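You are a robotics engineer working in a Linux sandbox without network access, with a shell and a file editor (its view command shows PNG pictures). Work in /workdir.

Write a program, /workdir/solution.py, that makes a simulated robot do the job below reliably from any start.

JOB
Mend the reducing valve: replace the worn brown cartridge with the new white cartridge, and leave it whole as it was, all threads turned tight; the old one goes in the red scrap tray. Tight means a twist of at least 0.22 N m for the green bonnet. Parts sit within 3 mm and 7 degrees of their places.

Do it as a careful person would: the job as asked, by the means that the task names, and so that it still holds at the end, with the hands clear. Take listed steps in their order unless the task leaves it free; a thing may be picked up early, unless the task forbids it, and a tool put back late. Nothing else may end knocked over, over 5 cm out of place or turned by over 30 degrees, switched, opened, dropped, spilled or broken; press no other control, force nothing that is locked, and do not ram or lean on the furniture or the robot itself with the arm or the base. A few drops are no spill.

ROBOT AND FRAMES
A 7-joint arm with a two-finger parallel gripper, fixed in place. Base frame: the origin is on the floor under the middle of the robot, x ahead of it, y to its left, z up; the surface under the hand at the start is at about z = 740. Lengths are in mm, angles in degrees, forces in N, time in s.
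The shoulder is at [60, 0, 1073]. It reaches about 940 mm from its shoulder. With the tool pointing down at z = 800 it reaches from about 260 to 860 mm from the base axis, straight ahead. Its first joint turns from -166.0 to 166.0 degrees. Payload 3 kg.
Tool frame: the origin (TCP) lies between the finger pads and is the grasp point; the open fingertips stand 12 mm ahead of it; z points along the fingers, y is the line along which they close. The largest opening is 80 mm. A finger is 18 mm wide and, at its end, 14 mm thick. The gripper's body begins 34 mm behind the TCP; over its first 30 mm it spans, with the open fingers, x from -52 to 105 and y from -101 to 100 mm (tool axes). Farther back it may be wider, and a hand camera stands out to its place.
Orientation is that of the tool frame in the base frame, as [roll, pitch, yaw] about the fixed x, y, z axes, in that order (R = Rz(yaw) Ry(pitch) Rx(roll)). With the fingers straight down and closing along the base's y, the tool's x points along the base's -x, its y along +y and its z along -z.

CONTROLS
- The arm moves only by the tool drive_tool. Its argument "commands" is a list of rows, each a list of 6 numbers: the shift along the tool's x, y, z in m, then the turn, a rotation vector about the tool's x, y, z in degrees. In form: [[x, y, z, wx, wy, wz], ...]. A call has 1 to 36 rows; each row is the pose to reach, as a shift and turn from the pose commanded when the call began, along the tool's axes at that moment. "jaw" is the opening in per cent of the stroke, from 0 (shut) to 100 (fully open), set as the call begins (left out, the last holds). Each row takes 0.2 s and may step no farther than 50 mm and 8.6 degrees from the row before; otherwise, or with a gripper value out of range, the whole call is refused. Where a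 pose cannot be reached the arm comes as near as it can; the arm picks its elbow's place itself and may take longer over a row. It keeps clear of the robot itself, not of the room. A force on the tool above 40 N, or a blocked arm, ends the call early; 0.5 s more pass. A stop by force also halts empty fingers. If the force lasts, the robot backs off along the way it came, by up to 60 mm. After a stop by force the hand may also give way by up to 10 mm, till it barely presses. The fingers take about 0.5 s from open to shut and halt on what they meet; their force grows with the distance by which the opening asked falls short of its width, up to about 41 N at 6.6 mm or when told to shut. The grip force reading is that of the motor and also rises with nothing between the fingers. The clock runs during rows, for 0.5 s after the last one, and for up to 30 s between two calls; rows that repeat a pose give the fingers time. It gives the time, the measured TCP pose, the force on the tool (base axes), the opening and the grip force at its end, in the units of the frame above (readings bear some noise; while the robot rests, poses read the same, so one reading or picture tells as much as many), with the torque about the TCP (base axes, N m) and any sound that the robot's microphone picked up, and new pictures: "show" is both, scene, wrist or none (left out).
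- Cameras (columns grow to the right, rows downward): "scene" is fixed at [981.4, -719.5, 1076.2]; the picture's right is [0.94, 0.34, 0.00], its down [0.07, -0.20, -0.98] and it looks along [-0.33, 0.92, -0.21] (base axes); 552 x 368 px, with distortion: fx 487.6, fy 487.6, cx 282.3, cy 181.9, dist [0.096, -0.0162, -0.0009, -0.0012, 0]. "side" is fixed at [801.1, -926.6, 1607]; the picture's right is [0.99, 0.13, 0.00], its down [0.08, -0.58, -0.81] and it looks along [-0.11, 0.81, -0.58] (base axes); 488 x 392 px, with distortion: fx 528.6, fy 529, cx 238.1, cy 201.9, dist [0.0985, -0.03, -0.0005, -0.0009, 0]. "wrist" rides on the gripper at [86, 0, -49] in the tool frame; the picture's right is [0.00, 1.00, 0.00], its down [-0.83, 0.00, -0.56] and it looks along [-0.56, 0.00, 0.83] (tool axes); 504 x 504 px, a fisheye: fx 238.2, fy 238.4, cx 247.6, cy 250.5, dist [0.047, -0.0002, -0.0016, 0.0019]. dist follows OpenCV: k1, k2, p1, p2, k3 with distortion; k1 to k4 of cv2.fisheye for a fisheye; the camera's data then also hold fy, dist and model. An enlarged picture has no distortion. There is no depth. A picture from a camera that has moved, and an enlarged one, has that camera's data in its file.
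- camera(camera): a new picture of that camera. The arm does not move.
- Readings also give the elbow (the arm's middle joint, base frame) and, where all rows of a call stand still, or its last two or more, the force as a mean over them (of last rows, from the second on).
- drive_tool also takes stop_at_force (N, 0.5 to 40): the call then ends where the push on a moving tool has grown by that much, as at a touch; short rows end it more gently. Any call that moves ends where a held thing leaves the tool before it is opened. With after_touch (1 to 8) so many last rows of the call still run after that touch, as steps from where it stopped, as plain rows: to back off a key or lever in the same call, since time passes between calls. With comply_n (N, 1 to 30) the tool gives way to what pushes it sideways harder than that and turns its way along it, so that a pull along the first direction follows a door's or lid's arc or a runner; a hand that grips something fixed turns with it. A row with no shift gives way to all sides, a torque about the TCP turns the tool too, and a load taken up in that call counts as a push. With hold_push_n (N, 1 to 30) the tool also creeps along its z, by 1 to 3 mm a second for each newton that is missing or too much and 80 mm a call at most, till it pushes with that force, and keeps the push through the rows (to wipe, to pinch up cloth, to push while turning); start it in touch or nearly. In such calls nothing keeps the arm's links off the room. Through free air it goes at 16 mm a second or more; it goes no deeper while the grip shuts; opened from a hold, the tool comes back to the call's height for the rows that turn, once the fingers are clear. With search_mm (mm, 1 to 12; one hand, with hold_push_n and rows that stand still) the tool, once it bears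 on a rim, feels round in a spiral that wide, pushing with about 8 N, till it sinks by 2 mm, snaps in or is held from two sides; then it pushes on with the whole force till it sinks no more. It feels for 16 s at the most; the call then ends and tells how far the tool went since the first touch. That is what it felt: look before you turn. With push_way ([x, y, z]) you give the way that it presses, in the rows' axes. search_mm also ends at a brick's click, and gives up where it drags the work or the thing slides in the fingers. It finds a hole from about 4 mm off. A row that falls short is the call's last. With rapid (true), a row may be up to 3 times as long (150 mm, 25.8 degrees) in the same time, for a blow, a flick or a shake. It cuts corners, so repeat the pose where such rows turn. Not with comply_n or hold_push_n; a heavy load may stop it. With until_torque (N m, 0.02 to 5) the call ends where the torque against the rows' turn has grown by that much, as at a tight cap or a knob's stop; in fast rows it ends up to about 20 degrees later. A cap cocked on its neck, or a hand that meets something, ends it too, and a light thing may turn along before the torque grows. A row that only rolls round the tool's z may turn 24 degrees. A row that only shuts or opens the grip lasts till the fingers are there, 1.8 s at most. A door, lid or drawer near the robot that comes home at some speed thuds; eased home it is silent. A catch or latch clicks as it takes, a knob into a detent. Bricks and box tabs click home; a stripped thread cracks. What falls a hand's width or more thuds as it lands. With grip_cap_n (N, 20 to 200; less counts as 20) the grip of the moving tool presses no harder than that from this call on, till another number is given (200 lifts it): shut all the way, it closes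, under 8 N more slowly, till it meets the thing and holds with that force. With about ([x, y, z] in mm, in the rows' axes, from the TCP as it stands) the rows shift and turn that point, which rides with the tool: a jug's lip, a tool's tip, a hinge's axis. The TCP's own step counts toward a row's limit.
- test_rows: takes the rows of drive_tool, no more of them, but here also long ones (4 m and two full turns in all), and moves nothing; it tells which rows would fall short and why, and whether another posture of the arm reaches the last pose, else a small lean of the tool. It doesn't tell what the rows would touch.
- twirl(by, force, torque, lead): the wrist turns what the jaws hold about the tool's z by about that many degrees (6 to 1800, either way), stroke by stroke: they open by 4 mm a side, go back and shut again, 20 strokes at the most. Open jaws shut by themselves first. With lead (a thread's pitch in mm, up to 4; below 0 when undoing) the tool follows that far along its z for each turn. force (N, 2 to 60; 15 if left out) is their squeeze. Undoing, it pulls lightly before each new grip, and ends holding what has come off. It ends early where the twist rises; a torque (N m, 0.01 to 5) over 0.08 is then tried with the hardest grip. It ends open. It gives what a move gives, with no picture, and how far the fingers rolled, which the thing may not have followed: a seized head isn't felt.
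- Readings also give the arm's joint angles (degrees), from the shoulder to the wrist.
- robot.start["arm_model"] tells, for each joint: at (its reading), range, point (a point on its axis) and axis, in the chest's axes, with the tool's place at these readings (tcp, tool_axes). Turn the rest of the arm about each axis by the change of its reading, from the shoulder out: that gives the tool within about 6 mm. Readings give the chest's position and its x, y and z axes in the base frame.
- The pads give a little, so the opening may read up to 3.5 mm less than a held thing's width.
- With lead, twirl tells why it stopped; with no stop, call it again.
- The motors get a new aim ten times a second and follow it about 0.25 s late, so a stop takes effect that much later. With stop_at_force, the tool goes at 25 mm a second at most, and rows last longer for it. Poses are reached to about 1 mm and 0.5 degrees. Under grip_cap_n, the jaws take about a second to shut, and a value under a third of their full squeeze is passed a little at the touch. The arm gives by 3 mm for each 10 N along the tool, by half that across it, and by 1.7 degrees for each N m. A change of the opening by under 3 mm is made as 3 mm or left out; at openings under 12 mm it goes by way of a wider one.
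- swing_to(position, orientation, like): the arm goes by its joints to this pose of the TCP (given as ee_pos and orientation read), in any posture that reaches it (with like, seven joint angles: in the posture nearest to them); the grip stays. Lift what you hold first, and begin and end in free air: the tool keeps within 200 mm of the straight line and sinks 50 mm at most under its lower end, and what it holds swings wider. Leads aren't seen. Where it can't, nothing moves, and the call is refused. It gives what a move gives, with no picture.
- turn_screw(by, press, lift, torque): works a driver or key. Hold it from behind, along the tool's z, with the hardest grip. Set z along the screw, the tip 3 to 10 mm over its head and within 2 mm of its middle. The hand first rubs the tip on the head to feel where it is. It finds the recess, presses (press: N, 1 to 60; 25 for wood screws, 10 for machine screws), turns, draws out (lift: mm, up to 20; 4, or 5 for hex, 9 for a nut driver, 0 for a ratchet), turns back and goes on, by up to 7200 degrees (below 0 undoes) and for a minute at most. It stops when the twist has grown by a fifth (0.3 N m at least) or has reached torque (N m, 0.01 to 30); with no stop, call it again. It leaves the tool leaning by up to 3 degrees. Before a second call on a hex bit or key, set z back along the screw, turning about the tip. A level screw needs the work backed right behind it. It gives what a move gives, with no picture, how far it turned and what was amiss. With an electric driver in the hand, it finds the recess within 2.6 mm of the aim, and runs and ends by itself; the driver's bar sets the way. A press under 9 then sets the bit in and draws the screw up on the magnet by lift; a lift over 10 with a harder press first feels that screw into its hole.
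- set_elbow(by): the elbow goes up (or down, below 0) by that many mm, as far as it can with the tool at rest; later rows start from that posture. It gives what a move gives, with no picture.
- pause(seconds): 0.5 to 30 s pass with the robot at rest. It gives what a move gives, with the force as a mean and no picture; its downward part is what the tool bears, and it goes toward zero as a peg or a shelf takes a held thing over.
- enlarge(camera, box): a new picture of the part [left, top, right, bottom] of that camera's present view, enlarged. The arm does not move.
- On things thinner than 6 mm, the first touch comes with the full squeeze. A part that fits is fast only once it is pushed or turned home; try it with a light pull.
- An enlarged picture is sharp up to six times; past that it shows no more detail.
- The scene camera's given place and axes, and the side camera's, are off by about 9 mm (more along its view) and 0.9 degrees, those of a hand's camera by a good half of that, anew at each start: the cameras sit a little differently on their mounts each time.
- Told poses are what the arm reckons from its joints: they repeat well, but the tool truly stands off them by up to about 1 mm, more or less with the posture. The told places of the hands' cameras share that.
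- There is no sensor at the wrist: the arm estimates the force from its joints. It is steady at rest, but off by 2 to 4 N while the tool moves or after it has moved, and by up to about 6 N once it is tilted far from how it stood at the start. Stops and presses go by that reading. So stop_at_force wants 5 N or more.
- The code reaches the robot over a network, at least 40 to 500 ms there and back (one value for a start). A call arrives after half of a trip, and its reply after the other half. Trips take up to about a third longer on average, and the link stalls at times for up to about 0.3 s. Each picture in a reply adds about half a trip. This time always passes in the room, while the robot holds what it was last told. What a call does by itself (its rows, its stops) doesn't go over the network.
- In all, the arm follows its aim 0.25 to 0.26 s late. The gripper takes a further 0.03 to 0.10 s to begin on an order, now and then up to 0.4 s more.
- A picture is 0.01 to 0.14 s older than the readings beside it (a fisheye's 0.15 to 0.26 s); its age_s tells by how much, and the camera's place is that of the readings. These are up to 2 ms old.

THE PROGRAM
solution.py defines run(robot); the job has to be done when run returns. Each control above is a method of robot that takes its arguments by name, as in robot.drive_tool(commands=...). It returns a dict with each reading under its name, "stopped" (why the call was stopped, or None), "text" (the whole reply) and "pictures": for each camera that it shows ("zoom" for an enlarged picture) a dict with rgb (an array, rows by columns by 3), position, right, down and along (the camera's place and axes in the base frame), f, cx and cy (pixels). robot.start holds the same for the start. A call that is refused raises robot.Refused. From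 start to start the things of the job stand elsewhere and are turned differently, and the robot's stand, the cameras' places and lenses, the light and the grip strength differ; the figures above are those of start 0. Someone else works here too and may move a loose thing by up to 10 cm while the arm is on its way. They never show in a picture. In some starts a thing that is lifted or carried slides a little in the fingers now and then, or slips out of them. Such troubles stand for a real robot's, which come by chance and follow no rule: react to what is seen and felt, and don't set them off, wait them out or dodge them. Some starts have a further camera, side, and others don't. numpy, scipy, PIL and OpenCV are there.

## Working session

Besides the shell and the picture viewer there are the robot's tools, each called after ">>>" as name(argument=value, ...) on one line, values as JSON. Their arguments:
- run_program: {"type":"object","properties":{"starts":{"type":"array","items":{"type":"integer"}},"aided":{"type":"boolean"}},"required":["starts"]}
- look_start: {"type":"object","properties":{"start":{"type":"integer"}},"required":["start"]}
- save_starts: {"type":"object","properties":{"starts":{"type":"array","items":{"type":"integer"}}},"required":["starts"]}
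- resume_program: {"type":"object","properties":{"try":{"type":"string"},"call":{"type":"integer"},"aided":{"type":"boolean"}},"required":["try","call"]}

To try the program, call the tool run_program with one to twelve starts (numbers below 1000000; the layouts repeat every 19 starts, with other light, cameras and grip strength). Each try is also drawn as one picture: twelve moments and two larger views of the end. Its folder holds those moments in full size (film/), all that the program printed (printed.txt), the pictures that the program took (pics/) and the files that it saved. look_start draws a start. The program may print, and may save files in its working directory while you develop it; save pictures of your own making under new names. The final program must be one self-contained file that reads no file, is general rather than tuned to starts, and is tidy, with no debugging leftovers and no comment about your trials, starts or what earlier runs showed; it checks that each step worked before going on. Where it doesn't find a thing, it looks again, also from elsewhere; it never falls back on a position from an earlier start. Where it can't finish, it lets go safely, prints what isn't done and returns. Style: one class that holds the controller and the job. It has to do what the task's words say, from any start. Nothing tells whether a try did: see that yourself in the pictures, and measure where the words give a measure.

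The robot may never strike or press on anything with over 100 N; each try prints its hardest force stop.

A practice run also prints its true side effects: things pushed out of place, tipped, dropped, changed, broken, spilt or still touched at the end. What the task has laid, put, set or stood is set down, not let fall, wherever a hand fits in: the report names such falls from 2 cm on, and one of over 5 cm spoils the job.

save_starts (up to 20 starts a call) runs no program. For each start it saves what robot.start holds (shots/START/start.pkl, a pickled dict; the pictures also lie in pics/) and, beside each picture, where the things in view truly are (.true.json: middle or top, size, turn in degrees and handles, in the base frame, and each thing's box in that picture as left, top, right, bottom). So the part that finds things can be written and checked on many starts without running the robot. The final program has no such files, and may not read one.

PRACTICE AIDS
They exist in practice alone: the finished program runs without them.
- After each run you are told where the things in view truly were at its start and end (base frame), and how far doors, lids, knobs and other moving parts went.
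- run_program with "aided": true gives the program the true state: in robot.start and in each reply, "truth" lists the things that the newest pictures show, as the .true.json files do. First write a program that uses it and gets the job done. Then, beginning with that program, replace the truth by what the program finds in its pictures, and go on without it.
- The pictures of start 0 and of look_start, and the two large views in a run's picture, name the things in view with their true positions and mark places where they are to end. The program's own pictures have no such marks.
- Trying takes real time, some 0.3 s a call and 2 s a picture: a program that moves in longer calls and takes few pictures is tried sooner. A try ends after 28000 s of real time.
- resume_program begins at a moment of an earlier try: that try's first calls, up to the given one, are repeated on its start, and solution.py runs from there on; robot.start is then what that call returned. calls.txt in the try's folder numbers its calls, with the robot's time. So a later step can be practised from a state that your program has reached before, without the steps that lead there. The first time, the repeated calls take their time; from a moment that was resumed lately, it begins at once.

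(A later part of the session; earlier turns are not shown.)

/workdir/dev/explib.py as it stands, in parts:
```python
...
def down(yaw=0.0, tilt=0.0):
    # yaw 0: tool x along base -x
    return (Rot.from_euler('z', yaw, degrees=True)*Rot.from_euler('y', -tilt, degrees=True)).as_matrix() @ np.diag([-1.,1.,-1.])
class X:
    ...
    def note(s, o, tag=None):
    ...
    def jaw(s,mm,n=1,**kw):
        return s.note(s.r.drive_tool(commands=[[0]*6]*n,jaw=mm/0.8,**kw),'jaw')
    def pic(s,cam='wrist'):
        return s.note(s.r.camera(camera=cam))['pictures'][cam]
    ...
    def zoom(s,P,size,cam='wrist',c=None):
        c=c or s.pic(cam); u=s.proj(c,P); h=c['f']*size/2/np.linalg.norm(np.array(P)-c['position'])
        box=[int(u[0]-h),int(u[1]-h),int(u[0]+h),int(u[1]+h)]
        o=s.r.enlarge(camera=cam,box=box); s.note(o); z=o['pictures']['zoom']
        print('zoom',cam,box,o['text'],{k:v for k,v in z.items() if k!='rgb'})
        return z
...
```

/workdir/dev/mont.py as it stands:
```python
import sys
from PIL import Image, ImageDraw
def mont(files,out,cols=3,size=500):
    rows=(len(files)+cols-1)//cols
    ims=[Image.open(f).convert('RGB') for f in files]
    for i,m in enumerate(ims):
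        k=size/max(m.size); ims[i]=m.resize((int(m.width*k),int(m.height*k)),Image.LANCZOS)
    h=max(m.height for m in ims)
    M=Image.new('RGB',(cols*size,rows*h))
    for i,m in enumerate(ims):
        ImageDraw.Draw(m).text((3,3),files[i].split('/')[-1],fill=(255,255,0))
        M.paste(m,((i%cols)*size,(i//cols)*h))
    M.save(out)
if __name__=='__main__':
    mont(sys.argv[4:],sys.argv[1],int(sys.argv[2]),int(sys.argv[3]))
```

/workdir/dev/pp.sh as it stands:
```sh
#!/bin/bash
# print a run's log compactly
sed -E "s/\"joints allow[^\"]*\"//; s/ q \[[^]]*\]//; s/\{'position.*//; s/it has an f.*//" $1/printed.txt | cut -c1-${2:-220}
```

>>> resume_program(try="007_start3", call=167, aided=true)

```text
start 3: the program ran to its end; ended at 339 s after 12 calls; force stops 1, the hardest at 66 N; side effects: rv worn is still touched; picture: runs/008_start3/film.png
truly, at the start (base frame, mm): reducing valve body middle [585.0, 192.0, 788.0], turned -32.0 degrees; white cartridge middle [730.0, -27.0, 775.0], turned -2.0 degrees; yellow scale ring middle [585.0, 192.0, 898.0], turned -32.0 degrees; green bonnet middle [585.0, 192.0, 864.0], turned -32.0 degrees; red setting knob middle [585.0, 192.0, 913.0], turned -32.0 degrees; red scrap tray top [440.0, 388.0, 753.0], turned -47.0 degrees; red scrap tray middle [440.0, 388.0, 764.0], turned -47.0 degrees; leaflet middle [673.0, 510.0, 882.0], turned -47.0 degrees
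truly, at the end (base frame, mm): reducing valve body middle [584.0, 193.0, 788.0], turned -32.0 degrees; white cartridge middle [730.0, -27.0, 775.0], turned -2.0 degrees; blue slip ring middle [680.0, 49.0, 754.0], turned -32.0 degrees; steel spring middle [560.0, 58.0, 767.0], turned -33.0 degrees; brass spring cup middle [641.0, -2.0, 759.0], turned -30.0 degrees; yellow scale ring middle [330.0, 350.0, 753.0], turned -31.0 degrees; green bonnet middle [739.0, 98.0, 798.0], turned 147.0 degrees; red setting knob middle [380.0, 299.0, 759.0], turned -33.0 degrees; worn brown cartridge middle [586.0, 190.0, 865.0], turned -31.0 degrees; red scrap tray top [440.0, 387.0, 753.0], turned -47.0 degrees; grey kitting board middle [694.0, 255.0, 744.0], turned -47.0 degrees; red scrap tray middle [440.0, 387.0, 764.0], turned -47.0 degrees; leaflet middle [673.0, 510.0, 882.0], turned -47.0 degrees
rdest at 66 N']
    [([584.0, 193.0, 788.0], 0, [749.0, 827.0]), ([583.0, 192.0, 839.0], 2, [812.0, 866.0])]
pull t 331.3 p [582.5, 192.5, 866.5] o [179.5, -0.3, -161.7] F [-2.1, 4.3, -14.7] M [0.18, -0.01, -0.15] gap 12.9 33.2 q [15.5, 19.6, 4.5, 125.8, -1.8, 35.0, 3.0] | None ['mean force: [-1.99, 4.32, -14.77]', "joints allow a turn about the tool's z of: [150.0, -250.0]", 'stops so far: 1, the hardest at 66 N']
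    [([584.0, 193.0, 788.0], 0, [749.0, 827.0]), ([583.0, 192.0, 843.0], 2, [816.0, 869.0])]
pull t 332.8 p [582.7, 192.3, 868.9] o [179.5, -0.3, -161.7] F [-1.5, 4.6, -14.5] M [0.24, -0.01, -0.19] gap 12.9 33.1 q [15.5, 19.3, 4.6, 125.8, -1.8, 35.3, 3.0] | None ['mean force: [-1.45, 4.66, -14.57]', "joints allow a turn about the tool's z of: [150.0, -250.0]", 'stops so far: 1, the hardest at 66 N']
    [([584.0, 193.0, 788.0], 0, [749.0, 827.0]), ([583.0, 192.0, 845.0], 2, [818.0, 872.0])]
pull t 334.3 p [584.7, 191.2, 879.1] o [179.8, 0.1, -161.9] F [1.1, 1.1, 0.0] M [0.0, 0.25, -0.15] gap 12.9 33.1 q [15.6, 18.3, 4.4, 125.6, -2.1, 36.1, 3.3] | None ['mean force: [0.8, 1.25, 0.01]', "joints allow a turn about the tool's z of: [150.0, -250.0]", 'stops so far: 1, the hardest at 66 N']
    [([584.0, 193.0, 788.0], 0, [749.0, 827.0]), ([586.0, 191.0, 855.0], 2, [828.0, 882.0])]
pull t 335.8 p [584.7, 191.1, 882.7] o [179.8, 0.1, -161.9] F [-0.3, -0.3, 0.9] M [0.14, -0.06, -0.06] gap 12.9 33.2 q [15.5, 17.8, 4.4, 125.6, -2.0, 36.5, 3.2] | None ['mean force: [-0.11, -0.32, 0.78]', "joints allow a turn about the tool's z of: [150.0, -250.0]", 'stops so far: 1, the hardest at 66 N']
    [([584.0, 193.0, 788.0], 0, [749.0, 827.0]), ([586.0, 191.0, 859.0], 2, [832.0, 886.0])]
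pull t 337.3 p [584.8, 190.9, 885.9] o [179.8, 0.1, -161.9] F [-0.6, 0.8, 0.1] M [0.02, -0.01, -0.13] gap 12.9 32.4 q [15.5, 17.4, 4.5, 125.6, -2.0, 36.9, 3.2] | None ['mean force: [-0.49, 0.7, 0.3]', "joints allow a turn about the tool's z of: [150.0, -250.0]", 'stops so far: 1, the hardest at 66 N']
    [([584.0, 193.0, 788.0], 0, [749.0, 827.0]), ([586.0, 191.0, 862.0], 2, [835.0, 889.0])]
pull t 338.8 p [584.7, 191.0, 888.7] o [179.8, 0.1, -161.9] F [-0.7, 0.3, 0.4] M [0.0, -0.06, -0.16] gap 12.9 32.6 q [15.5, 17.1, 4.5, 125.6, -1.9, 37.2, 3.1] | None ['mean force: [-0.73, 0.32, 0.3]', "joints allow a turn about the tool's z of: [150.0, -250.0]", 'stops so far: 1, the hardest at 66 N']
    [([584.0, 193.0, 788.0], 0, [749.0, 827.0]), ([586.0, 190.0, 865.0], 2, [838.0, 892.0])]
```

```bash
cd /workdir; d=$(ls -d runs/* | tail -1); dev/pp.sh $d 260| sed -E "s/ o \[[^]]*\]//; s/M \[[^]]*\]//; s/'mean force[^']*'//; s/'stops so[^']*'//"
```

```text
pull t 322.2 p [583.5, 194.0, 853.3] F [0.3, 5.8, -3.9]  gap 12.9 33.2 | None [, , ]
    [([584.0, 193.0, 788.0], 0, [749.0, 827.0]), ([584.0, 193.0, 830.0], 1, [803.0, 856.0])]
pull t 323.7 p [583.3, 193.2, 853.7] F [1.4, 5.0, -9.2]  gap 12.9 32.8 | None [, , ]
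    [([584.0, 193.0, 788.0], 0, [749.0, 827.0]), ([584.0, 193.0, 830.0], 1, [803.0, 856.0])]
pull t 325.2 p [583.1, 193.2, 854.7] F [1.0, 3.8, -14.0]  gap 12.9 32.8 | None [, , ]
    [([584.0, 193.0, 788.0], 0, [749.0, 827.0]), ([583.0, 192.0, 831.0], 1, [804.0, 857.0])]
pull t 326.7 p [583.1, 192.7, 857.8] F [0.6, 3.6, -13.5]  gap 12.9 33.3 | None [, , ]
    [([584.0, 193.0, 788.0], 0, [749.0, 827.0]), ([583.0, 192.0, 834.0], 1, [807.0, 861.0])]
pull t 328.2 p [582.8, 192.8, 860.5] F [0.2, 5.0, -14.0]  gap 12.9 33.0 | None [, , ]
    [([584.0, 193.0, 788.0], 0, [749.0, 827.0]), ([583.0, 192.0, 836.0], 2, [809.0, 863.0])]
pull t 329.8 p [582.5, 192.4, 863.3] F [0.3, 4.6, -14.1]  gap 12.9 32.7 | None [, , ]
    [([584.0, 193.0, 788.0], 0, [749.0, 827.0]), ([583.0, 192.0, 839.0], 2, [812.0, 866.0])]
pull t 331.3 p [582.5, 192.5, 866.5] F [-2.1, 4.3, -14.7]  gap 12.9 33.2 | None [, , ]
    [([584.0, 193.0, 788.0], 0, [749.0, 827.0]), ([583.0, 192.0, 843.0], 2, [816.0, 869.0])]
pull t 332.8 p [582.7, 192.3, 868.9] F [-1.5, 4.6, -14.5]  gap 12.9 33.1 | None [, , ]
    [([584.0, 193.0, 788.0], 0, [749.0, 827.0]), ([583.0, 192.0, 845.0], 2, [818.0, 872.0])]
pull t 334.3 p [584.7, 191.2, 879.1] F [1.1, 1.1, 0.0]  gap 12.9 33.1 | None [, , ]
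    [([584.0, 193.0, 788.0], 0, [749.0, 827.0]), ([586.0, 191.0, 855.0], 2, [828.0, 882.0])]
pull t 335.8 p [584.7, 191.1, 882.7] F [-0.3, -0.3, 0.9]  gap 12.9 33.2 | None [, , ]
    [([584.0, 193.0, 788.0], 0, [749.0, 827.0]), ([586.0, 191.0, 859.0], 2, [832.0, 886.0])]
pull t 337.3 p [584.8, 190.9, 885.9] F [-0.6, 0.8, 0.1]  gap 12.9 32.4 | None [, , ]
    [([584.0, 193.0, 788.0], 0, [749.0, 827.0]), ([586.0, 191.0, 862.0], 2, [835.0, 889.0])]
pull t 338.8 p [584.7, 191.0, 888.7] F [-0.7, 0.3, 0.4]  gap 12.9 32.6 | None [, , ]
    [([584.0, 193.0, 788.0], 0, [749.0, 827.0]), ([586.0, 190.0, 865.0], 2, [838.0, 892.0])]
```

```bash
cd /workdir
cat >> dev/explib.py <<'E'
class Y(X):
    """tracks the commanded pose"""
    def __init__(s,robot):
        super().__init__(robot); s.cp,s.cR=s.p.copy(),s.R.copy()
    def sync(s): s.cp,s.cR=s.p.copy(),s.R.copy()
    def go(s,p=None,R=None,step=40,deg=8,tag='go',hold=0,**kw):
        p=s.cp if p is None else np.array(p,float); R=s.cR if R is None else R
        d=s.cR.T@(p-s.cp); w=Rot.from_matrix(s.cR.T@R).as_rotvec(degrees=True)
        n=int(max(1,np.ceil(np.linalg.norm(d)/step),np.ceil(np.linalg.norm(w)/deg)))
        rows=[list(d*k/n/1000)+list(w*k/n) for k in range(1,n+1)]
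        rows+= [rows[-1]]*hold
        o=s.note(s.r.drive_tool(commands=rows,**kw),tag)
        if o['stopped']: s.sync()
        else:
            s.cp,s.cR=p.copy(),R.copy()
            print('    err',s.p-p,Rot.from_matrix(s.R@R.T).as_rotvec(degrees=True))
        return o
    def rel(s,d,step=40,tag='rel',hold=0,**kw):
        return s.go(s.cp+np.array(d,float),None,step=step,tag=tag,hold=hold,**kw)
E
cat > dev/e7.py <<'E'
def run(robot):
    x=Y(robot); x.pic('side')
    V=np.array([584.3,192.7]); R=down(18)
    for name,z,op,seat,push,RR in (('white cartridge',749+47,45,850,30,R),('blue slip ring',749+13,65,843,6,down(-60)),('steel spring',749+30,45,865,6,R),('brass spring cup',749+13,55,878,6,R),('green bonnet',749+70,70,893,8,R)):
        c=x.T[name]['centre']
        x.go([x.cp[0],x.cp[1],960],jaw=op/.8)
        x.go([c[0],c[1],960],RR)
        x.go([c[0],c[1],z+45],hold=1)
        x.zoom([c[0],c[1],z-10],80)
        x.go([c[0],c[1],z],step=10,hold=1,stop_at_force=8)
        x.jaw(0,n=3)
        top=seat+(80 if 'bonnet' in name else 40)
        x.go([c[0],c[1],max(top,930)])
        x.go([V[0],V[1],max(top,930)],R)
        x.go([V[0],V[1],top],hold=1)
        x.zoom([V[0],V[1],top-25],110)
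        x.go([V[0],V[1],seat-(12 if push>20 else 5)],step=5,stop_at_force=push,tag='insert '+name)
        x.zoom([V[0],V[1],seat-10],80)
        print('  T',x.T[name])
        if 'bonnet' in name: break
        x.jaw(op)
        x.go([V[0],V[1],seat+40])
        x.zoom([V[0],V[1],seat-10],80)
        print('  T',x.T[name])
E
cat dev/explib.py dev/e7.py > solution.py
```

```text
(no output)
```

>>> resume_program(try="007_start3", call=191, aided=true)

```text
start 3: the program ran to its end; ended at 459 s after 92 calls; force stops 0; side effects: rv bonnet is still touched; picture: runs/009_start3/film.png
truly, at the start (base frame, mm): reducing valve body middle [585.0, 192.0, 788.0], turned -32.0 degrees; white cartridge middle [730.0, -27.0, 775.0], turned -2.0 degrees; yellow scale ring middle [585.0, 192.0, 898.0], turned -32.0 degrees; green bonnet middle [585.0, 192.0, 864.0], turned -32.0 degrees; red setting knob middle [585.0, 192.0, 913.0], turned -32.0 degrees; red scrap tray top [440.0, 388.0, 753.0], turned -47.0 degrees; red scrap tray middle [440.0, 388.0, 764.0], turned -47.0 degrees; leaflet middle [673.0, 510.0, 882.0], turned -47.0 degrees
truly, at the end (base frame, mm): reducing valve body middle [584.0, 193.0, 788.0], turned -32.0 degrees; white cartridge middle [584.0, 193.0, 829.0], turned -1.0 degrees; blue slip ring middle [680.0, 49.0, 754.0], turned -32.0 degrees; steel spring middle [585.0, 193.0, 853.0], turned -37.0 degrees; brass spring cup middle [585.0, 193.0, 875.0], turned -30.0 degrees; yellow scale ring middle [330.0, 350.0, 753.0], turned -31.0 degrees; green bonnet middle [584.0, 193.0, 872.0], turned 147.0 degrees; red setting knob middle [380.0, 299.0, 759.0], turned -33.0 degrees; worn brown cartridge middle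 [441.0, 387.0, 779.0], turned -31.0 degrees; red scrap tray top [440.0, 387.0, 753.0], turned -47.0 degrees; grey kitting board middle [694.0, 255.0, 744.0], turned -47.0 degrees; red scrap tray middle [440.0, 387.0, 764.0], turned -47.0 degrees; leaflet middle [673.0, 510.0, 882.0], turned -47.0 degrees
M [-0.03, 0.24, -0.14] gap 43.8 33.2 q [5.3, 42.9, 3.4, 93.7, -3.2, 43.4, -7.9] | None ['mean force: [0.89, 1.53, -0.03]', "joints allow a turn about the tool's z of: [150.0, -230.0]", 'stops so far: 1, the hardest at 66 N']
go t 449.7 p [740.3, 98.2, 972.2] o [179.9, -0.1, -162.1] F [0.2, 0.8, -0.3] M [-0.03, 0.12, -0.09] gap 43.8 32.7 q [4.7, 29.7, 4.2, 91.4, -2.3, 59.0, -8.4] | None ["joints allow a turn about the tool's z of: [140.0, -220.0]", 'stops so far: 1, the hardest at 66 N']
    err [ 0.3  0.2 -0.8] [ 0.06  0.13 -0.1 ]
go t 451.4 p [584.2, 191.9, 972.6] o [180.0, -0.1, -162.0] F [1.1, 0.8, -0.6] M [0.01, 0.06, -0.14] gap 43.8 32.6 q [11.7, 8.7, 8.6, 123.0, -1.7, 48.5, 3.4] | None ["joints allow a turn about the tool's z of: [110.0, -210.0]", 'stops so far: 1, the hardest at 66 N']
    err [-0.1 -0.8 -0.4] [-0.03  0.1   0.  ]
go t 452.6 p [584.7, 192.2, 972.7] o [180.0, -0.2, -162.0] F [0.9, 0.8, -0.6] M [0.04, 0.05, -0.07] gap 43.8 32.8 q [11.7, 8.8, 8.6, 122.8, -1.7, 48.6, 3.3] | None ['mean force: [0.89, 0.8, -0.5]', "joints allow a turn about the tool's z of: [110.0, -210.0]", 'stops so far: 1, the hardest at 66 N']
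    err [ 0.4 -0.5 -0.3] [-0.06  0.19  0.  ]
zoom wrist [134, 199, 365, 431] 1.66 times; it has an f, cx and cy of its own {'position': array([ 502.6,  165. , 1021.2]), 'right': array([-0.31,  0.95,  0.  ]), 'down': array([0.79, 0.26, 0.56]), 'along': array([ 0.53,  0.17, -0.83]), 'f': 395.6, 'cx': 246.9, 'cy': 101.0, 'age_s': 0.171}
insert green bonnet t 457.7 p [584.5, 194.7, 894.7] o [-179.6, -0.2, -162.0] F [0.8, 4.4, 0.1] M [-0.18, -0.11, 0.04] gap 43.8 33.1 q [12.6, 16.8, 7.8, 125.1, -4.3, 38.6, 5.4] | stopped in row 17: the force on the tool changed by as much as was asked; the commanded pose now lies on the row's line, as far along as the tool got ["joints allow a turn about the tool's z of: [120.0, -250.0]", 'stops so far: 1, the hardest at 66 N', "stopped in row 17: the force on the tool changed by as much as was asked; the commanded pose now lies on the row's line, as far along as the tool got"]
zoom wrist [152, 247, 334, 429] 2.19 times; it has an f, cx and cy of its own {'position': array([502.2, 168.1, 942.9]), 'right': array([-0.31,  0.95, -0.01]), 'down': array([0.79, 0.26, 0.56]), 'along': array([ 0.53,  0.17, -0.83]), 'f': 521.4, 'cx': 265.9, 'cy': 7.9, 'age_s': 0.184}
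  T {'name': 'green bonnet', 'centre': [584.0, 193.0, 872.0], 'size': [58.0, 58.0, 98.0], 'yaw': 147.0, 'tilt': 0, 'foot_top_z': [823.0, 921.0]}
```

```bash
cd /workdir; d=$(ls -d runs/* | tail -1); dev/pp.sh $d 200| grep -E '^(insert|  T)' | cut -c1-170; grep '  err' $d/printed.txt | tr -d '[]' | awk '{for(i=2;i<=7;i++){s[i]+=$i;q[i]+=$i*$i};n++}END{for(i=2;i<=7;i++)printf "%.2f+-%.2f  ",s[i]/n,sqrt(q[i]/n-(s[i]/n)^2);print n}'; grep '  err' $d/printed.txt | head -12; tail -1 $d/calls.txt
```

```text
insert white cartridge t 366.9 p [584.5, 194.3, 850.2] o [-180.0, 0.5, -161.5] F [-0.7, 2.2, 2.7] M [0.17, 0.1, -0.02] gap 12.9 33.6 | stopped in row 11: the force on the
  T {'name': 'white cartridge', 'centre': [585.0, 193.0, 829.0], 'size': [45.0, 45.0, 52.0], 'yaw': -2.0, 'tilt': 0, 'foot_top_z': [803.0, 855.0]}
  T {'name': 'white cartridge', 'centre': [585.0, 193.0, 829.0], 'size': [45.0, 45.0, 52.0], 'yaw': -2.0, 'tilt': 0, 'foot_top_z': [803.0, 855.0]}
insert blue slip ring t 388.8 p [584.8, 193.5, 867.2] o [179.9, -0.5, -161.8] F [-0.6, 0.1, 1.4] M [0.08, 0.02, -0.02] gap 0.0 25.4 | stopped in row 5: the force on the t
  T {'name': 'blue slip ring', 'centre': [680.0, 49.0, 754.0], 'size': [45.0, 45.0, 10.0], 'yaw': -32.0, 'tilt': 0, 'foot_top_z': [749.0, 759.0]}
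  T {'name': 'blue slip ring', 'centre': [680.0, 49.0, 754.0], 'size': [45.0, 45.0, 10.0], 'yaw': -32.0, 'tilt': 0, 'foot_top_z': [749.0, 759.0]}
insert steel spring t 409.9 p [584.0, 191.7, 885.3] o [-179.8, 0.1, -162.3] F [-0.9, 0.8, 0.7] M [0.1, 0.0, 0.02] gap 24.0 33.2 | stopped in row 6: the force on the tool 
  T {'name': 'steel spring', 'centre': [585.0, 191.0, 872.0], 'size': [25.0, 25.0, 36.0], 'yaw': -34.0, 'tilt': 0, 'foot_top_z': [854.0, 890.0]}
  T {'name': 'steel spring', 'centre': [585.0, 193.0, 853.0], 'size': [25.0, 25.0, 36.0], 'yaw': -37.0, 'tilt': 0, 'foot_top_z': [835.0, 871.0]}
insert brass spring cup t 432.6 p [584.1, 193.6, 877.1] o [179.9, 0.1, -162.0] F [-0.8, 1.0, 1.7] M [0.03, 0.08, 0.03] gap 31.6 32.8 | stopped in row 9: the force on the 
  T {'name': 'brass spring cup', 'centre': [585.0, 193.0, 875.0], 'size': [33.0, 33.0, 20.0], 'yaw': -30.0, 'tilt': 1, 'foot_top_z': [865.0, 885.0]}
  T {'name': 'brass spring cup', 'centre': [585.0, 193.0, 875.0], 'size': [33.0, 33.0, 20.0], 'yaw': -30.0, 'tilt': 0, 'foot_top_z': [865.0, 885.0]}
insert green bonnet t 457.7 p [584.5, 194.7, 894.7] o [-179.6, -0.2, -162.0] F [0.8, 4.4, 0.1] M [-0.18, -0.11, 0.04] gap 43.8 33.1 | stopped in row 17: the force on the 
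  T {'name': 'green bonnet', 'centre': [584.0, 193.0, 872.0], 'size': [58.0, 58.0, 98.0], 'yaw': 147.0, 'tilt': 0, 'foot_top_z': [823.0, 921.0]}
-0.06+-0.54  -0.13+-0.82  -0.11+-0.76  -0.03+-0.16  0.00+-0.25  -0.03+-0.21  38
    err [-0.4 -0.4 -0.7] [0. 0. 0.]
    err [1.  0.5 0.2] [-0.1  -0.03  0.  ]
    err [1.  0.7 0.5] [-0.16 -0.16 -0.  ]
    err [1.1 0.2 0.4] [-0.16 -0.16 -0.  ]
    err [0.1 0.3 0. ] [-0.19 -0.06  0.5 ]
    err [0.  0.4 0.1] [-0.06 -0.13  0.5 ]
    err [ 0.1  0.1 -0.4] [-0.06 -0.13  0.4 ]
    err [ 0.1 -2.4  0.1] [-0.13  0.38  0.  ]
    err [ 0.2 -1.6 -0.3] [-0.16  0.47 -0.5 ]
    err [ 0.2 -1.5 -0.1] [-0.08  0.53 -0.3 ]
    err [ 0.7 -2.2  3.8] [ 0.67 -0.77 -0.1 ]
    err [0.3 0.1 0.1] [-0.16  0.48  0.  ]
283 458.4 s enlarge
```

```bash
cd /workdir; d=runs/009_start3; dev/pp.sh $d 200| grep -v '^zoom' | sed -n '13,36p' | cut -c1-170; grep -m1 '^insert white' $d/printed.txt; cat > dev/e8.py <<'E'
def run(robot):
    x=Y(robot)
    V=x.p.copy()
    x.note(robot.drive_tool(commands=[[0]*6],jaw=70),'open')
    x.go([584.3,192.7,893],down(18+60),deg=8)
    for k in range(14):
        x.jaw(0,n=1)
        # clockwise from above = positive about tool z
        for j in range(4):
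            o=x.note(robot.drive_tool(commands=[[0,0,0.002*15*i/360,0,0,15*i] for i in (1,2)]+[[0,0,0.002*30/360,0,0,30]]*2,show='wrist' if j==3 else 'none'))
            print(k,j,o['ee_pos'],o['orientation'],o['force'],o['moment'],o['stopped'],[l for l in o['text'].split('\n') if 'heard' in l])
            if abs(o['moment'][2])>0.6: break
        print('  T',x.T['green bonnet'],x.T['reducing valve body']['yaw'])
        if abs(o['moment'][2])>0.6: break
        x.jaw(56)
        x.note(robot.drive_tool(commands=[[0,0,0,0,0,-20*i] for i in range(1,7)]))
E
cat dev/explib.py dev/e8.py > solution.py
```

```text
    err [0.  0.4 0.1] [-0.06 -0.13  0.5 ]
go t 362.6 p [584.4, 192.8, 889.6] o [-179.9, 0.1, -161.6] F [0.4, 0.5, 0.8] M [0.11, 0.01, 0.0] gap 12.9 33.1 | None [, 'stops so far: 1, the hardest at 66 N']
    err [ 0.1  0.1 -0.4] [-0.06 -0.13  0.4 ]
insert white cartridge t 366.9 p [584.5, 194.3, 850.2] o [-180.0, 0.5, -161.5] F [-0.7, 2.2, 2.7] M [0.17, 0.1, -0.02] gap 12.9 33.6 | stopped in row 11: the force on the
  T {'name': 'white cartridge', 'centre': [585.0, 193.0, 829.0], 'size': [45.0, 45.0, 52.0], 'yaw': -2.0, 'tilt': 0, 'foot_top_z': [803.0, 855.0]}
jaw t 368.9 p [584.4, 192.1, 850.3] o [-180.0, 0.0, -161.5] F [0.7, 0.8, 0.3] M [0.15, 0.04, -0.06] gap 44.9 0.2 | None ['mean force: [0.53, 0.93, 0.81]', , 'stops so far
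go t 369.9 p [584.4, 190.3, 890.1] o [-180.0, 0.1, -161.5] F [-1.1, -0.8, -0.2] M [0.35, -0.03, -0.18] gap 44.9 0.1 | None [, 'stops so far: 1, the hardest at 66 N']
    err [ 0.1 -2.4  0.1] [-0.13  0.38  0.  ]
  T {'name': 'white cartridge', 'centre': [585.0, 193.0, 829.0], 'size': [45.0, 45.0, 52.0], 'yaw': -2.0, 'tilt': 0, 'foot_top_z': [803.0, 855.0]}
go t 372.0 p [584.5, 191.1, 959.7] o [180.0, 0.0, -162.0] F [0.5, 0.2, -1.0] M [0.18, 0.13, -0.09] gap 65.0 0.3 | None [, 'stops so far: 1, the hardest at 66 N']
    err [ 0.2 -1.6 -0.3] [-0.16  0.47 -0.5 ]
go t 374.8 p [680.2, 47.5, 959.9] o [-179.5, -0.2, 119.7] F [-1.0, 0.4, 0.3] M [0.04, -0.06, -0.18] gap 65.0 0.0 | None [, 'stops so far: 1, the hardest at 66 N']
    err [ 0.2 -1.5 -0.1] [-0.08  0.53 -0.3 ]
go t 376.6 p [680.7, 46.8, 810.8] o [179.0, -0.2, 119.9] F [2.3, -0.8, 6.2] M [0.54, -0.35, -0.19] gap 65.0 0.0 | None [, 'stops so far: 1, the hardest at 66 N']
    err [ 0.7 -2.2  3.8] [ 0.67 -0.77 -0.1 ]
go t 378.7 p [681.4, 46.7, 809.7] o [178.2, -0.1, 119.9] F [-0.9, 1.0, 1.0] M [0.05, -0.05, -0.2] gap 65.0 0.0 | stopped in row 1: the force on the tool changed by as muc
jaw t 380.4 p [681.0, 47.0, 810.1] o [178.7, -0.2, 119.9] F [-1.2, -0.3, 1.8] M [0.22, -0.08, 0.01] gap 0.0 25.0 | None ['mean force: [-1.04, 0.25, 2.12]', , 'stops so fa
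go t 382.0 p [680.3, 49.1, 930.1] o [178.7, -0.2, 119.9] F [0.2, 0.6, -1.3] M [0.05, 0.01, -0.06] gap 0.0 25.5 | None [, 'stops so far: 1, the hardest at 66 N']
    err [0.3 0.1 0.1] [-0.16  0.48  0.  ]
go t 384.8 p [584.5, 193.4, 930.2] o [-180.0, -0.4, -161.6] F [0.5, -0.7, 1.4] M [0.26, 0.03, -0.13] gap 0.0 25.4 | None [, 'stops so far: 1, the hardest at 66 N']
    err [0.2 0.7 0.2] [-0.12  0.38  0.4 ]
go t 386.2 p [584.7, 193.5, 883.0] o [179.9, -0.5, -161.8] F [-1.8, -0.1, 0.1] M [0.24, -0.13, 0.06] gap 0.0 25.1 | None [, 'stops so far: 1, the hardest at 66 N']
    err [0.4 0.8 0. ] [-0.06  0.51  0.2 ]
insert blue slip ring t 388.8 p [584.8, 193.5, 867.2] o [179.9, -0.5, -161.8] F [-0.6, 0.1, 1.4] M [0.08, 0.02, -0.02] gap 0.0 25.4 | stopped in row 5: the force on the t
insert white cartridge t 366.9 p [584.5, 194.3, 850.2] o [-180.0, 0.5, -161.5] F [-0.7, 2.2, 2.7] M [0.17, 0.1, -0.02] gap 12.9 33.6 q [14.9, 21.9, 5.3, 125.7, -3.7, 32.0, 4.4] | stopped in row 11: the force on the tool changed by as much as was asked; the commanded pose now lies on the row's line, as far along as the tool got ["joints allow a turn about the tool's z of: [150.0, -250.0]", 'stops so far: 1, the hardest at 66 N', "stopped in row 11: the force on the tool changed by as much as was asked; the commanded pose now lies on the row's line, as far along as the tool got"]
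```

>>> resume_program(try="009_start3", call=283, aided=true)

```text
start 3: the program ran to its end; ended at 628 s after 100 calls; force stops 0; side effects: rv bonnet is still touched; picture: runs/010_start3/film.png
truly, at the start (base frame, mm): reducing valve body middle [585.0, 192.0, 788.0], turned -32.0 degrees; white cartridge middle [730.0, -27.0, 775.0], turned -2.0 degrees; yellow scale ring middle [585.0, 192.0, 898.0], turned -32.0 degrees; green bonnet middle [585.0, 192.0, 864.0], turned -32.0 degrees; red setting knob middle [585.0, 192.0, 913.0], turned -32.0 degrees; red scrap tray top [440.0, 388.0, 753.0], turned -47.0 degrees; red scrap tray middle [440.0, 388.0, 764.0], turned -47.0 degrees; leaflet middle [673.0, 510.0, 882.0], turned -47.0 degrees
truly, at the end (base frame, mm): reducing valve body middle [608.0, 211.0, 788.0], turned -44.0 degrees; white cartridge middle [609.0, 211.0, 829.0], turned -14.0 degrees; blue slip ring middle [681.0, 49.0, 754.0], turned -32.0 degrees; steel spring middle [608.0, 211.0, 853.0], turned -50.0 degrees; brass spring cup middle [608.0, 210.0, 875.0], turned -44.0 degrees; yellow scale ring middle [331.0, 349.0, 753.0], turned -31.0 degrees; green bonnet middle [608.0, 211.0, 865.0], turned 137.0 degrees; red setting knob middle [381.0, 299.0, 759.0], turned -32.0 degrees; worn brown cartridge middle [442.0, 386.0, 779.0], turned -31.0 degrees; red scrap tray top [441.0, 387.0, 753.0], turned -47.0 degrees; grey kitting board middle [695.0, 255.0, 744.0], turned -47.0 degrees; red scrap tray middle [441.0, 387.0, 764.0], turned -47.0 degrees; leaflet middle [674.0, 509.0, 882.0], turned -47.0 degrees
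'mean force: [0.86, -0.07, -0.34]', "joints allow a turn about the tool's z of: [60.0, -310.0]", 'stops so far: 1, the hardest at 66 N']
jaw t 604.9 p [583.3, 190.4, 883.8] o [179.7, 0.2, -102.0] F [-2.8, -0.9, 1.0] M [0.1, 0.01, -0.06] gap 42.3 32.8 q [2.6, 18.4, 17.2, 125.6, -8.2, 37.2, -52.4] | None ['mean force: [-1.97, -0.39, 1.13]', "joints allow a turn about the tool's z of: [180.0, -190.0]", 'stops so far: 1, the hardest at 66 N']
12 0 [578.7, 190.8, 883.3] [179.7, 0.1, -130.9] [-14.8, -1.5, 5.4] [0.19, -0.12, 0.49] None []
12 1 [579.5, 196.0, 883.1] [179.6, -0.2, -160.9] [-14.9, 9.5, 2.7] [0.09, 0.04, 0.25] None []
12 2 [579.5, 195.9, 882.9] [179.9, -0.4, 168.7] [-1.2, 0.4, 1.5] [0.07, -0.01, 0.03] stopped in row 3: the held thing left the tool; the commanded pose is now the measured one []
12 3 [576.5, 201.7, 882.6] [-179.7, -0.3, 139.5] [-9.3, 11.9, 3.3] [0.08, -0.12, 0.09] None []
  T {'name': 'green bonnet', 'centre': [611.0, 192.0, 864.0], 'size': [58.0, 58.0, 98.0], 'yaw': 142.0, 'tilt': 0, 'foot_top_z': [815.0, 913.0]} -44.0
jaw t 613.3 p [576.6, 201.7, 882.6] o [-179.8, -0.1, 139.6] F [0.4, -0.3, -0.3] M [0.22, 0.1, -0.08] gap 55.6 0.0 q [21.6, 17.4, -0.3, 126.2, 0.2, 36.7, 61.6] | None ['mean force: [0.12, -0.12, -0.32]', "joints allow a turn about the tool's z of: [60.0, -310.0]", 'stops so far: 1, the hardest at 66 N']
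jaw t 616.7 p [580.5, 189.9, 881.3] o [179.3, 0.2, -101.8] F [-1.1, -12.9, 0.4] M [0.38, 0.0, -0.44] gap 0.0 25.5 q [2.5, 18.4, 17.3, 126.0, -8.1, 37.1, -52.7] | None ['mean force: [-0.28, -13.09, 1.63]', "joints allow a turn about the tool's z of: [180.0, -190.0]", 'stops so far: 1, the hardest at 66 N']
13 0 [578.3, 195.0, 881.0] [179.6, -0.4, -130.7] [-4.5, -1.6, 0.0] [0.11, 0.06, -0.16] None []
13 1 [579.5, 195.3, 881.8] [179.6, -0.3, -161.4] [0.1, -1.3, 1.6] [0.22, 0.08, -0.06] None []
13 2 [573.2, 199.4, 881.8] [179.9, -0.3, 169.5] [-18.6, 6.4, 4.6] [-0.09, -0.17, 0.32] None []
13 3 [571.2, 204.0, 885.8] [179.7, 0.1, 140.2] [-24.7, 13.8, 12.3] [-0.01, -0.37, 0.44] None []
  T {'name': 'green bonnet', 'centre': [611.0, 208.0, 868.0], 'size': [58.0, 58.0, 98.0], 'yaw': 140.0, 'tilt': 2, 'foot_top_z': [818.0, 918.0]} -45.0
jaw t 625.5 p [565.3, 208.9, 885.3] o [179.7, 0.2, 141.4] F [-10.4, 2.9, 4.1] M [0.2, -0.04, 0.33] gap 55.6 0.1 q [22.2, 15.9, 0.2, 128.2, -0.1, 35.6, 61.1] | None ['mean force: [-9.65, 0.01, 5.21]', "joints allow a turn about the tool's z of: [60.0, -310.0]", 'stops so far: 1, the hardest at 66 N']
```

```bash
cd /workdir; d=$(ls -d runs/* | tail -1); grep -E '^([0-9]|  T)' $d/printed.txt | sed "s/'name.*'centre'//; s/'size'.*'yaw'//" | cut -c1-130 | awk 'NR<7 || NR>50'; tail -3 $d/calls.txt
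```

```text
0 0 [580.7, 191.4, 893.0] [179.7, 0.2, -131.7] [-9.7, -1.2, 2.5] [0.41, 0.01, -0.03] None []
0 1 [579.7, 193.3, 893.0] [179.7, 0.1, -161.8] [-13.1, 4.0, 6.2] [0.34, 0.3, -0.17] None []
0 2 [579.5, 195.2, 892.8] [179.8, 0.0, 168.5] [-14.5, 7.0, 4.8] [0.41, 0.16, -0.08] None []
0 3 [580.3, 196.8, 892.7] [179.9, 0.0, 138.7] [-9.4, 13.2, 0.2] [0.11, -0.2, 0.03] None []
  T {: [584.0, 193.0, 872.0], : 28.0, 'tilt': 0, 'foot_top_z': [823.0, 921.0]} -32.0
1 0 [581.1, 192.0, 892.6] [179.8, 0.0, -131.8] [-7.6, 3.5, 3.0] [-0.06, 0.0, -0.02] None []
10 0 [582.1, 191.6, 885.2] [179.9, 0.1, -131.6] [-2.8, 0.4, -0.8] [0.24, 0.22, -0.09] None []
10 1 [581.5, 192.9, 885.0] [179.9, 0.0, -161.7] [-8.4, 4.1, 0.6] [-0.4, -0.33, -0.04] None []
10 2 [581.2, 194.0, 884.7] [179.9, -0.2, 168.6] [-9.0, 6.6, 1.4] [-0.27, -0.22, -0.15] None []
10 3 [582.2, 195.6, 884.6] [-180.0, -0.2, 138.4] [-6.1, 7.6, 1.1] [-0.05, -0.1, -0.06] None []
  T {: [585.0, 193.0, 865.0], : -89.0, 'tilt': 0, 'foot_top_z': [816.0, 914.0]} -32.0
11 0 [581.7, 191.2, 884.1] [179.5, 0.0, -131.6] [-8.5, -0.7, 3.2] [0.22, -0.1, -0.09] None []
11 1 [581.0, 192.7, 883.8] [179.6, -0.1, -161.6] [-7.9, 5.3, 0.3] [0.08, -0.08, -0.13] None []
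11 2 [581.0, 194.3, 883.5] [179.7, -0.2, 168.4] [-7.1, 5.5, 2.3] [0.3, 0.22, -0.12] None []
11 3 [581.7, 195.6, 883.4] [179.7, -0.3, 139.2] [-5.9, 10.2, -0.2] [0.03, 0.08, 0.28] None []
  T {: [585.0, 192.0, 864.0], : 153.0, 'tilt': 0, 'foot_top_z': [815.0, 913.0]} -32.0
12 0 [578.7, 190.8, 883.3] [179.7, 0.1, -130.9] [-14.8, -1.5, 5.4] [0.19, -0.12, 0.49] None []
12 1 [579.5, 196.0, 883.1] [179.6, -0.2, -160.9] [-14.9, 9.5, 2.7] [0.09, 0.04, 0.25] None []
12 2 [579.5, 195.9, 882.9] [179.9, -0.4, 168.7] [-1.2, 0.4, 1.5] [0.07, -0.01, 0.03] stopped in row 3: the held thing left the too
12 3 [576.5, 201.7, 882.6] [-179.7, -0.3, 139.5] [-9.3, 11.9, 3.3] [0.08, -0.12, 0.09] None []
  T {: [611.0, 192.0, 864.0], : 142.0, 'tilt': 0, 'foot_top_z': [815.0, 913.0]} -44.0
13 0 [578.3, 195.0, 881.0] [179.6, -0.4, -130.7] [-4.5, -1.6, 0.0] [0.11, 0.06, -0.16] None []
13 1 [579.5, 195.3, 881.8] [179.6, -0.3, -161.4] [0.1, -1.3, 1.6] [0.22, 0.08, -0.06] None []
13 2 [573.2, 199.4, 881.8] [179.9, -0.3, 169.5] [-18.6, 6.4, 4.6] [-0.09, -0.17, 0.32] None []
13 3 [571.2, 204.0, 885.8] [179.7, 0.1, 140.2] [-24.7, 13.8, 12.3] [-0.01, -0.37, 0.44] None []
  T {: [611.0, 208.0, 868.0], : 140.0, 'tilt': 2, 'foot_top_z': [818.0, 918.0]} -45.0
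381 623.0 s drive_tool
382 625.5 s drive_tool
383 627.5 s drive_tool
```

```bash
cd /workdir
grep -n 'jaw t' runs/010_start3/printed.txt | sed -n '22,24p' | cut -c1-100; sed -n '358,364p' runs/010_start3/calls.txt
cat > dev/e9.py <<'E'
def run(robot):
    x=Y(robot)
    x.jaw(60); x.sync(); x.rel([0,0,5],hold=2); x.sync()
    x.go([584.6,192.6,884],down(60),hold=2); x.sync()
    x.go([584.6,192.6,884],down(60),hold=2)
    x.jaw(0,n=1)
    tot=0
    for j,a in enumerate([20,20,20,20,10,10,5]+[3]*14):
        tot+=a
        o=x.note(robot.drive_tool(commands=[[0,0,0.002*a/360,0,0,a]]*3,show='wrist' if j%3==2 else 'none'))
        print('S',tot,o['ee_pos'],o['orientation'][2],o['force'],o['moment'],o['stopped'],[l for l in o['text'].split('\n') if 'heard' in l],x.T.get('green bonnet',{}).get('yaw'),x.T.get('reducing valve body',{}).get('yaw'))
    o=x.jaw(60)
E
cat dev/explib.py dev/e9.py > solution.py
```

```text
80:jaw t 589.6 p [582.2, 195.7, 884.7] o [-180.0, -0.1, 138.4] F [0.1, -0.7, 0.6] M [0.06, -0.04, -0
81:jaw t 593.2 p [583.1, 190.5, 884.2] o [179.6, 0.1, -101.9] F [-1.6, -0.9, 1.9] M [0.1, 0.36, -0.0
87:jaw t 601.2 p [581.7, 195.8, 883.5] o [179.7, -0.2, 139.2] F [1.2, 0.2, 0.0] M [0.04, 0.07, -0.07
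358 584.8 s drive_tool
359 586.4 s drive_tool
360 587.9 s drive_tool
361 589.6 s drive_tool
362 591.6 s drive_tool
363 593.2 s drive_tool
364 594.9 s drive_tool
```

>>> resume_program(try="010_start3", call=362, aided=true)

```text
start 3: the program ran to its end; ended at 631 s after 27 calls; force stops 0; side effects: none; picture: runs/011_start3/film.png
truly, at the start (base frame, mm): reducing valve body middle [585.0, 192.0, 788.0], turned -32.0 degrees; white cartridge middle [730.0, -27.0, 775.0], turned -2.0 degrees; yellow scale ring middle [585.0, 192.0, 898.0], turned -32.0 degrees; green bonnet middle [585.0, 192.0, 864.0], turned -32.0 degrees; red setting knob middle [585.0, 192.0, 913.0], turned -32.0 degrees; red scrap tray top [440.0, 388.0, 753.0], turned -47.0 degrees; red scrap tray middle [440.0, 388.0, 764.0], turned -47.0 degrees; leaflet middle [673.0, 510.0, 882.0], turned -47.0 degrees
truly, at the end (base frame, mm): reducing valve body middle [585.0, 193.0, 788.0], turned -32.0 degrees; blue slip ring middle [680.0, 49.0, 754.0], turned -32.0 degrees; yellow scale ring middle [331.0, 349.0, 753.0], turned -31.0 degrees; green bonnet middle [585.0, 193.0, 864.0], turned 147.0 degrees; red setting knob middle [381.0, 299.0, 759.0], turned -32.0 degrees; worn brown cartridge middle [441.0, 386.0, 779.0], turned -31.0 degrees; red scrap tray top [441.0, 387.0, 753.0], turned -47.0 degrees; grey kitting board middle [695.0, 255.0, 744.0], turned -47.0 degrees; red scrap tray middle [441.0, 387.0, 764.0], turned -47.0 degrees; leaflet middle [674.0, 509.0, 882.0], turned -47.0 degrees
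[583.4, 193.1, 883.8] o [179.6, -0.1, -119.7] F [-3.7, 0.6, 1.0] M [0.24, -0.05, -0.07] gap 43.9 33.1 q [5.6, 18.3, 14.5, 125.3, -7.0, 37.5, -35.3] | None ['mean force: [-3.18, 0.66, 1.25]', "joints allow a turn about the tool's z of: [200.0, -210.0]", 'stops so far: 1, the hardest at 66 N']
S 20 [583.2, 193.3, 883.7] -139.8 [-4.1, 2.6, 2.4] [0.23, 0.14, -0.11] None [] -109.0 -32.0
S 40 [583.1, 193.5, 883.6] -160.0 [-4.1, 1.7, 1.5] [0.38, -0.01, -0.15] None [] -129.0 -32.0
S 60 [583.5, 193.7, 883.4] -179.9 [-4.9, 1.1, 1.2] [0.38, -0.05, -0.13] None [] -149.0 -32.0
S 80 [583.6, 193.9, 883.3] 160.0 [-3.5, 0.9, 1.1] [0.5, 0.1, -0.11] None [] -169.0 -32.0
S 90 [583.6, 193.9, 883.3] 150.1 [-4.1, 1.4, 0.6] [0.08, -0.03, -0.09] None [] -179.0 -32.0
S 100 [583.7, 194.0, 883.2] 140.3 [-4.5, 3.5, 2.8] [0.05, 0.03, 0.14] None [] 171.0 -32.0
S 105 [583.7, 194.0, 883.2] 135.6 [-4.9, 3.4, 1.5] [-0.02, 0.02, 0.12] None [] 167.0 -32.0
S 108 [583.7, 194.0, 883.2] 132.3 [-2.0, 3.6, 1.1] [0.11, -0.07, 0.01] None [] 163.0 -32.0
S 111 [583.7, 194.0, 883.1] 129.8 [-1.3, 4.5, 0.9] [-0.09, -0.09, 0.05] None [] 161.0 -32.0
S 114 [583.8, 194.0, 883.1] 126.8 [-1.7, 5.0, 0.4] [0.07, -0.02, 0.3] None [] 158.0 -32.0
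S 117 [583.8, 194.0, 883.1] 123.8 [-1.8, 4.7, 1.3] [0.18, -0.05, 0.32] None [] 155.0 -32.0
S 120 [583.8, 194.0, 883.1] 120.9 [-0.4, 5.2, 1.3] [-0.1, -0.04, 0.5] None [] 152.0 -32.0
S 123 [583.9, 194.0, 883.1] 117.8 [-1.1, 4.4, 2.6] [0.05, 0.1, 0.27] None [] 149.0 -32.0
S 126 [583.9, 194.0, 883.1] 115.5 [-0.6, 2.8, 2.2] [0.03, 0.04, 0.62] None [] 147.0 -32.0
S 129 [584.5, 193.0, 883.1] 112.1 [0.9, -0.6, 0.0] [0.16, 0.09, 0.66] None [] 147.0 -32.0
S 132 [584.4, 193.2, 883.2] 108.9 [2.0, -0.2, 0.0] [0.06, 0.14, 0.6] None [] 147.0 -32.0
S 135 [583.8, 194.1, 883.1] 105.7 [1.0, 3.4, 0.2] [0.1, 0.15, 0.58] None [] 147.0 -32.0
S 138 [584.4, 192.9, 883.1] 102.3 [-1.0, 1.2, 0.2] [0.19, -0.03, 0.05] None [] 147.0 -32.0
S 141 [584.3, 193.0, 883.1] 101.1 [-0.1, -0.2, 0.3] [0.14, -0.02, 0.79] None [] 147.0 -32.0
S 144 [584.4, 191.9, 883.2] 97.8 [0.3, -1.6, 0.2] [-0.05, 0.12, 0.94] None [] 147.0 -32.0
S 147 [584.3, 191.8, 883.3] 94.0 [-2.9, -2.2, 1.7] [-0.03, 0.05, 0.69] None [] 147.0 -32.0
jaw t 630.5 p [584.3, 191.8, 883.3] o [-179.7, 0.0, 94.1] F [-0.8, 2.2, 0.4] M [-0.06, -0.06, -0.03] gap 59.5 0.0 q [27.5, 17.9, -7.4, 125.4, 3.8, 37.2, 103.3] | None ['mean force: [-0.74, 2.06, 0.5]', "joints allow a turn about the tool's z of: [50.0, -350.0]", 'stops so far: 1, the hardest at 66 N']
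```

```bash
cd /workdir; d=$(ls -d runs/* | tail -1); grep -E '^S' $d/printed.txt | cut -c1-150; cat > dev/e10.py <<'E'
def run(robot):
    x=Y(robot)
    x.jaw(60); x.sync(); x.rel([0,0,5],hold=2); x.sync()
    x.go([584.6,192.6,884],down(60),hold=2); x.sync()
    x.go([584.6,192.6,884],down(60),hold=2)
    for tq in (0.3,0.35,0.45):
        o=x.note(robot.twirl(by=360,force=25,lead=2,torque=tq),'S twirl')
        x.pic(); print('S',x.T['green bonnet'],x.T['reducing valve body']['yaw'])
E
cat dev/explib.py dev/e10.py > solution.py
```

```text
S 20 [583.2, 193.3, 883.7] -139.8 [-4.1, 2.6, 2.4] [0.23, 0.14, -0.11] None [] -109.0 -32.0
S 40 [583.1, 193.5, 883.6] -160.0 [-4.1, 1.7, 1.5] [0.38, -0.01, -0.15] None [] -129.0 -32.0
S 60 [583.5, 193.7, 883.4] -179.9 [-4.9, 1.1, 1.2] [0.38, -0.05, -0.13] None [] -149.0 -32.0
S 80 [583.6, 193.9, 883.3] 160.0 [-3.5, 0.9, 1.1] [0.5, 0.1, -0.11] None [] -169.0 -32.0
S 90 [583.6, 193.9, 883.3] 150.1 [-4.1, 1.4, 0.6] [0.08, -0.03, -0.09] None [] -179.0 -32.0
S 100 [583.7, 194.0, 883.2] 140.3 [-4.5, 3.5, 2.8] [0.05, 0.03, 0.14] None [] 171.0 -32.0
S 105 [583.7, 194.0, 883.2] 135.6 [-4.9, 3.4, 1.5] [-0.02, 0.02, 0.12] None [] 167.0 -32.0
S 108 [583.7, 194.0, 883.2] 132.3 [-2.0, 3.6, 1.1] [0.11, -0.07, 0.01] None [] 163.0 -32.0
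S 111 [583.7, 194.0, 883.1] 129.8 [-1.3, 4.5, 0.9] [-0.09, -0.09, 0.05] None [] 161.0 -32.0
S 114 [583.8, 194.0, 883.1] 126.8 [-1.7, 5.0, 0.4] [0.07, -0.02, 0.3] None [] 158.0 -32.0
S 117 [583.8, 194.0, 883.1] 123.8 [-1.8, 4.7, 1.3] [0.18, -0.05, 0.32] None [] 155.0 -32.0
S 120 [583.8, 194.0, 883.1] 120.9 [-0.4, 5.2, 1.3] [-0.1, -0.04, 0.5] None [] 152.0 -32.0
S 123 [583.9, 194.0, 883.1] 117.8 [-1.1, 4.4, 2.6] [0.05, 0.1, 0.27] None [] 149.0 -32.0
S 126 [583.9, 194.0, 883.1] 115.5 [-0.6, 2.8, 2.2] [0.03, 0.04, 0.62] None [] 147.0 -32.0
S 129 [584.5, 193.0, 883.1] 112.1 [0.9, -0.6, 0.0] [0.16, 0.09, 0.66] None [] 147.0 -32.0
S 132 [584.4, 193.2, 883.2] 108.9 [2.0, -0.2, 0.0] [0.06, 0.14, 0.6] None [] 147.0 -32.0
S 135 [583.8, 194.1, 883.1] 105.7 [1.0, 3.4, 0.2] [0.1, 0.15, 0.58] None [] 147.0 -32.0
S 138 [584.4, 192.9, 883.1] 102.3 [-1.0, 1.2, 0.2] [0.19, -0.03, 0.05] None [] 147.0 -32.0
S 141 [584.3, 193.0, 883.1] 101.1 [-0.1, -0.2, 0.3] [0.14, -0.02, 0.79] None [] 147.0 -32.0
S 144 [584.4, 191.9, 883.2] 97.8 [0.3, -1.6, 0.2] [-0.05, 0.12, 0.94] None [] 147.0 -32.0
S 147 [584.3, 191.8, 883.3] 94.0 [-2.9, -2.2, 1.7] [-0.03, 0.05, 0.69] None [] 147.0 -32.0
```

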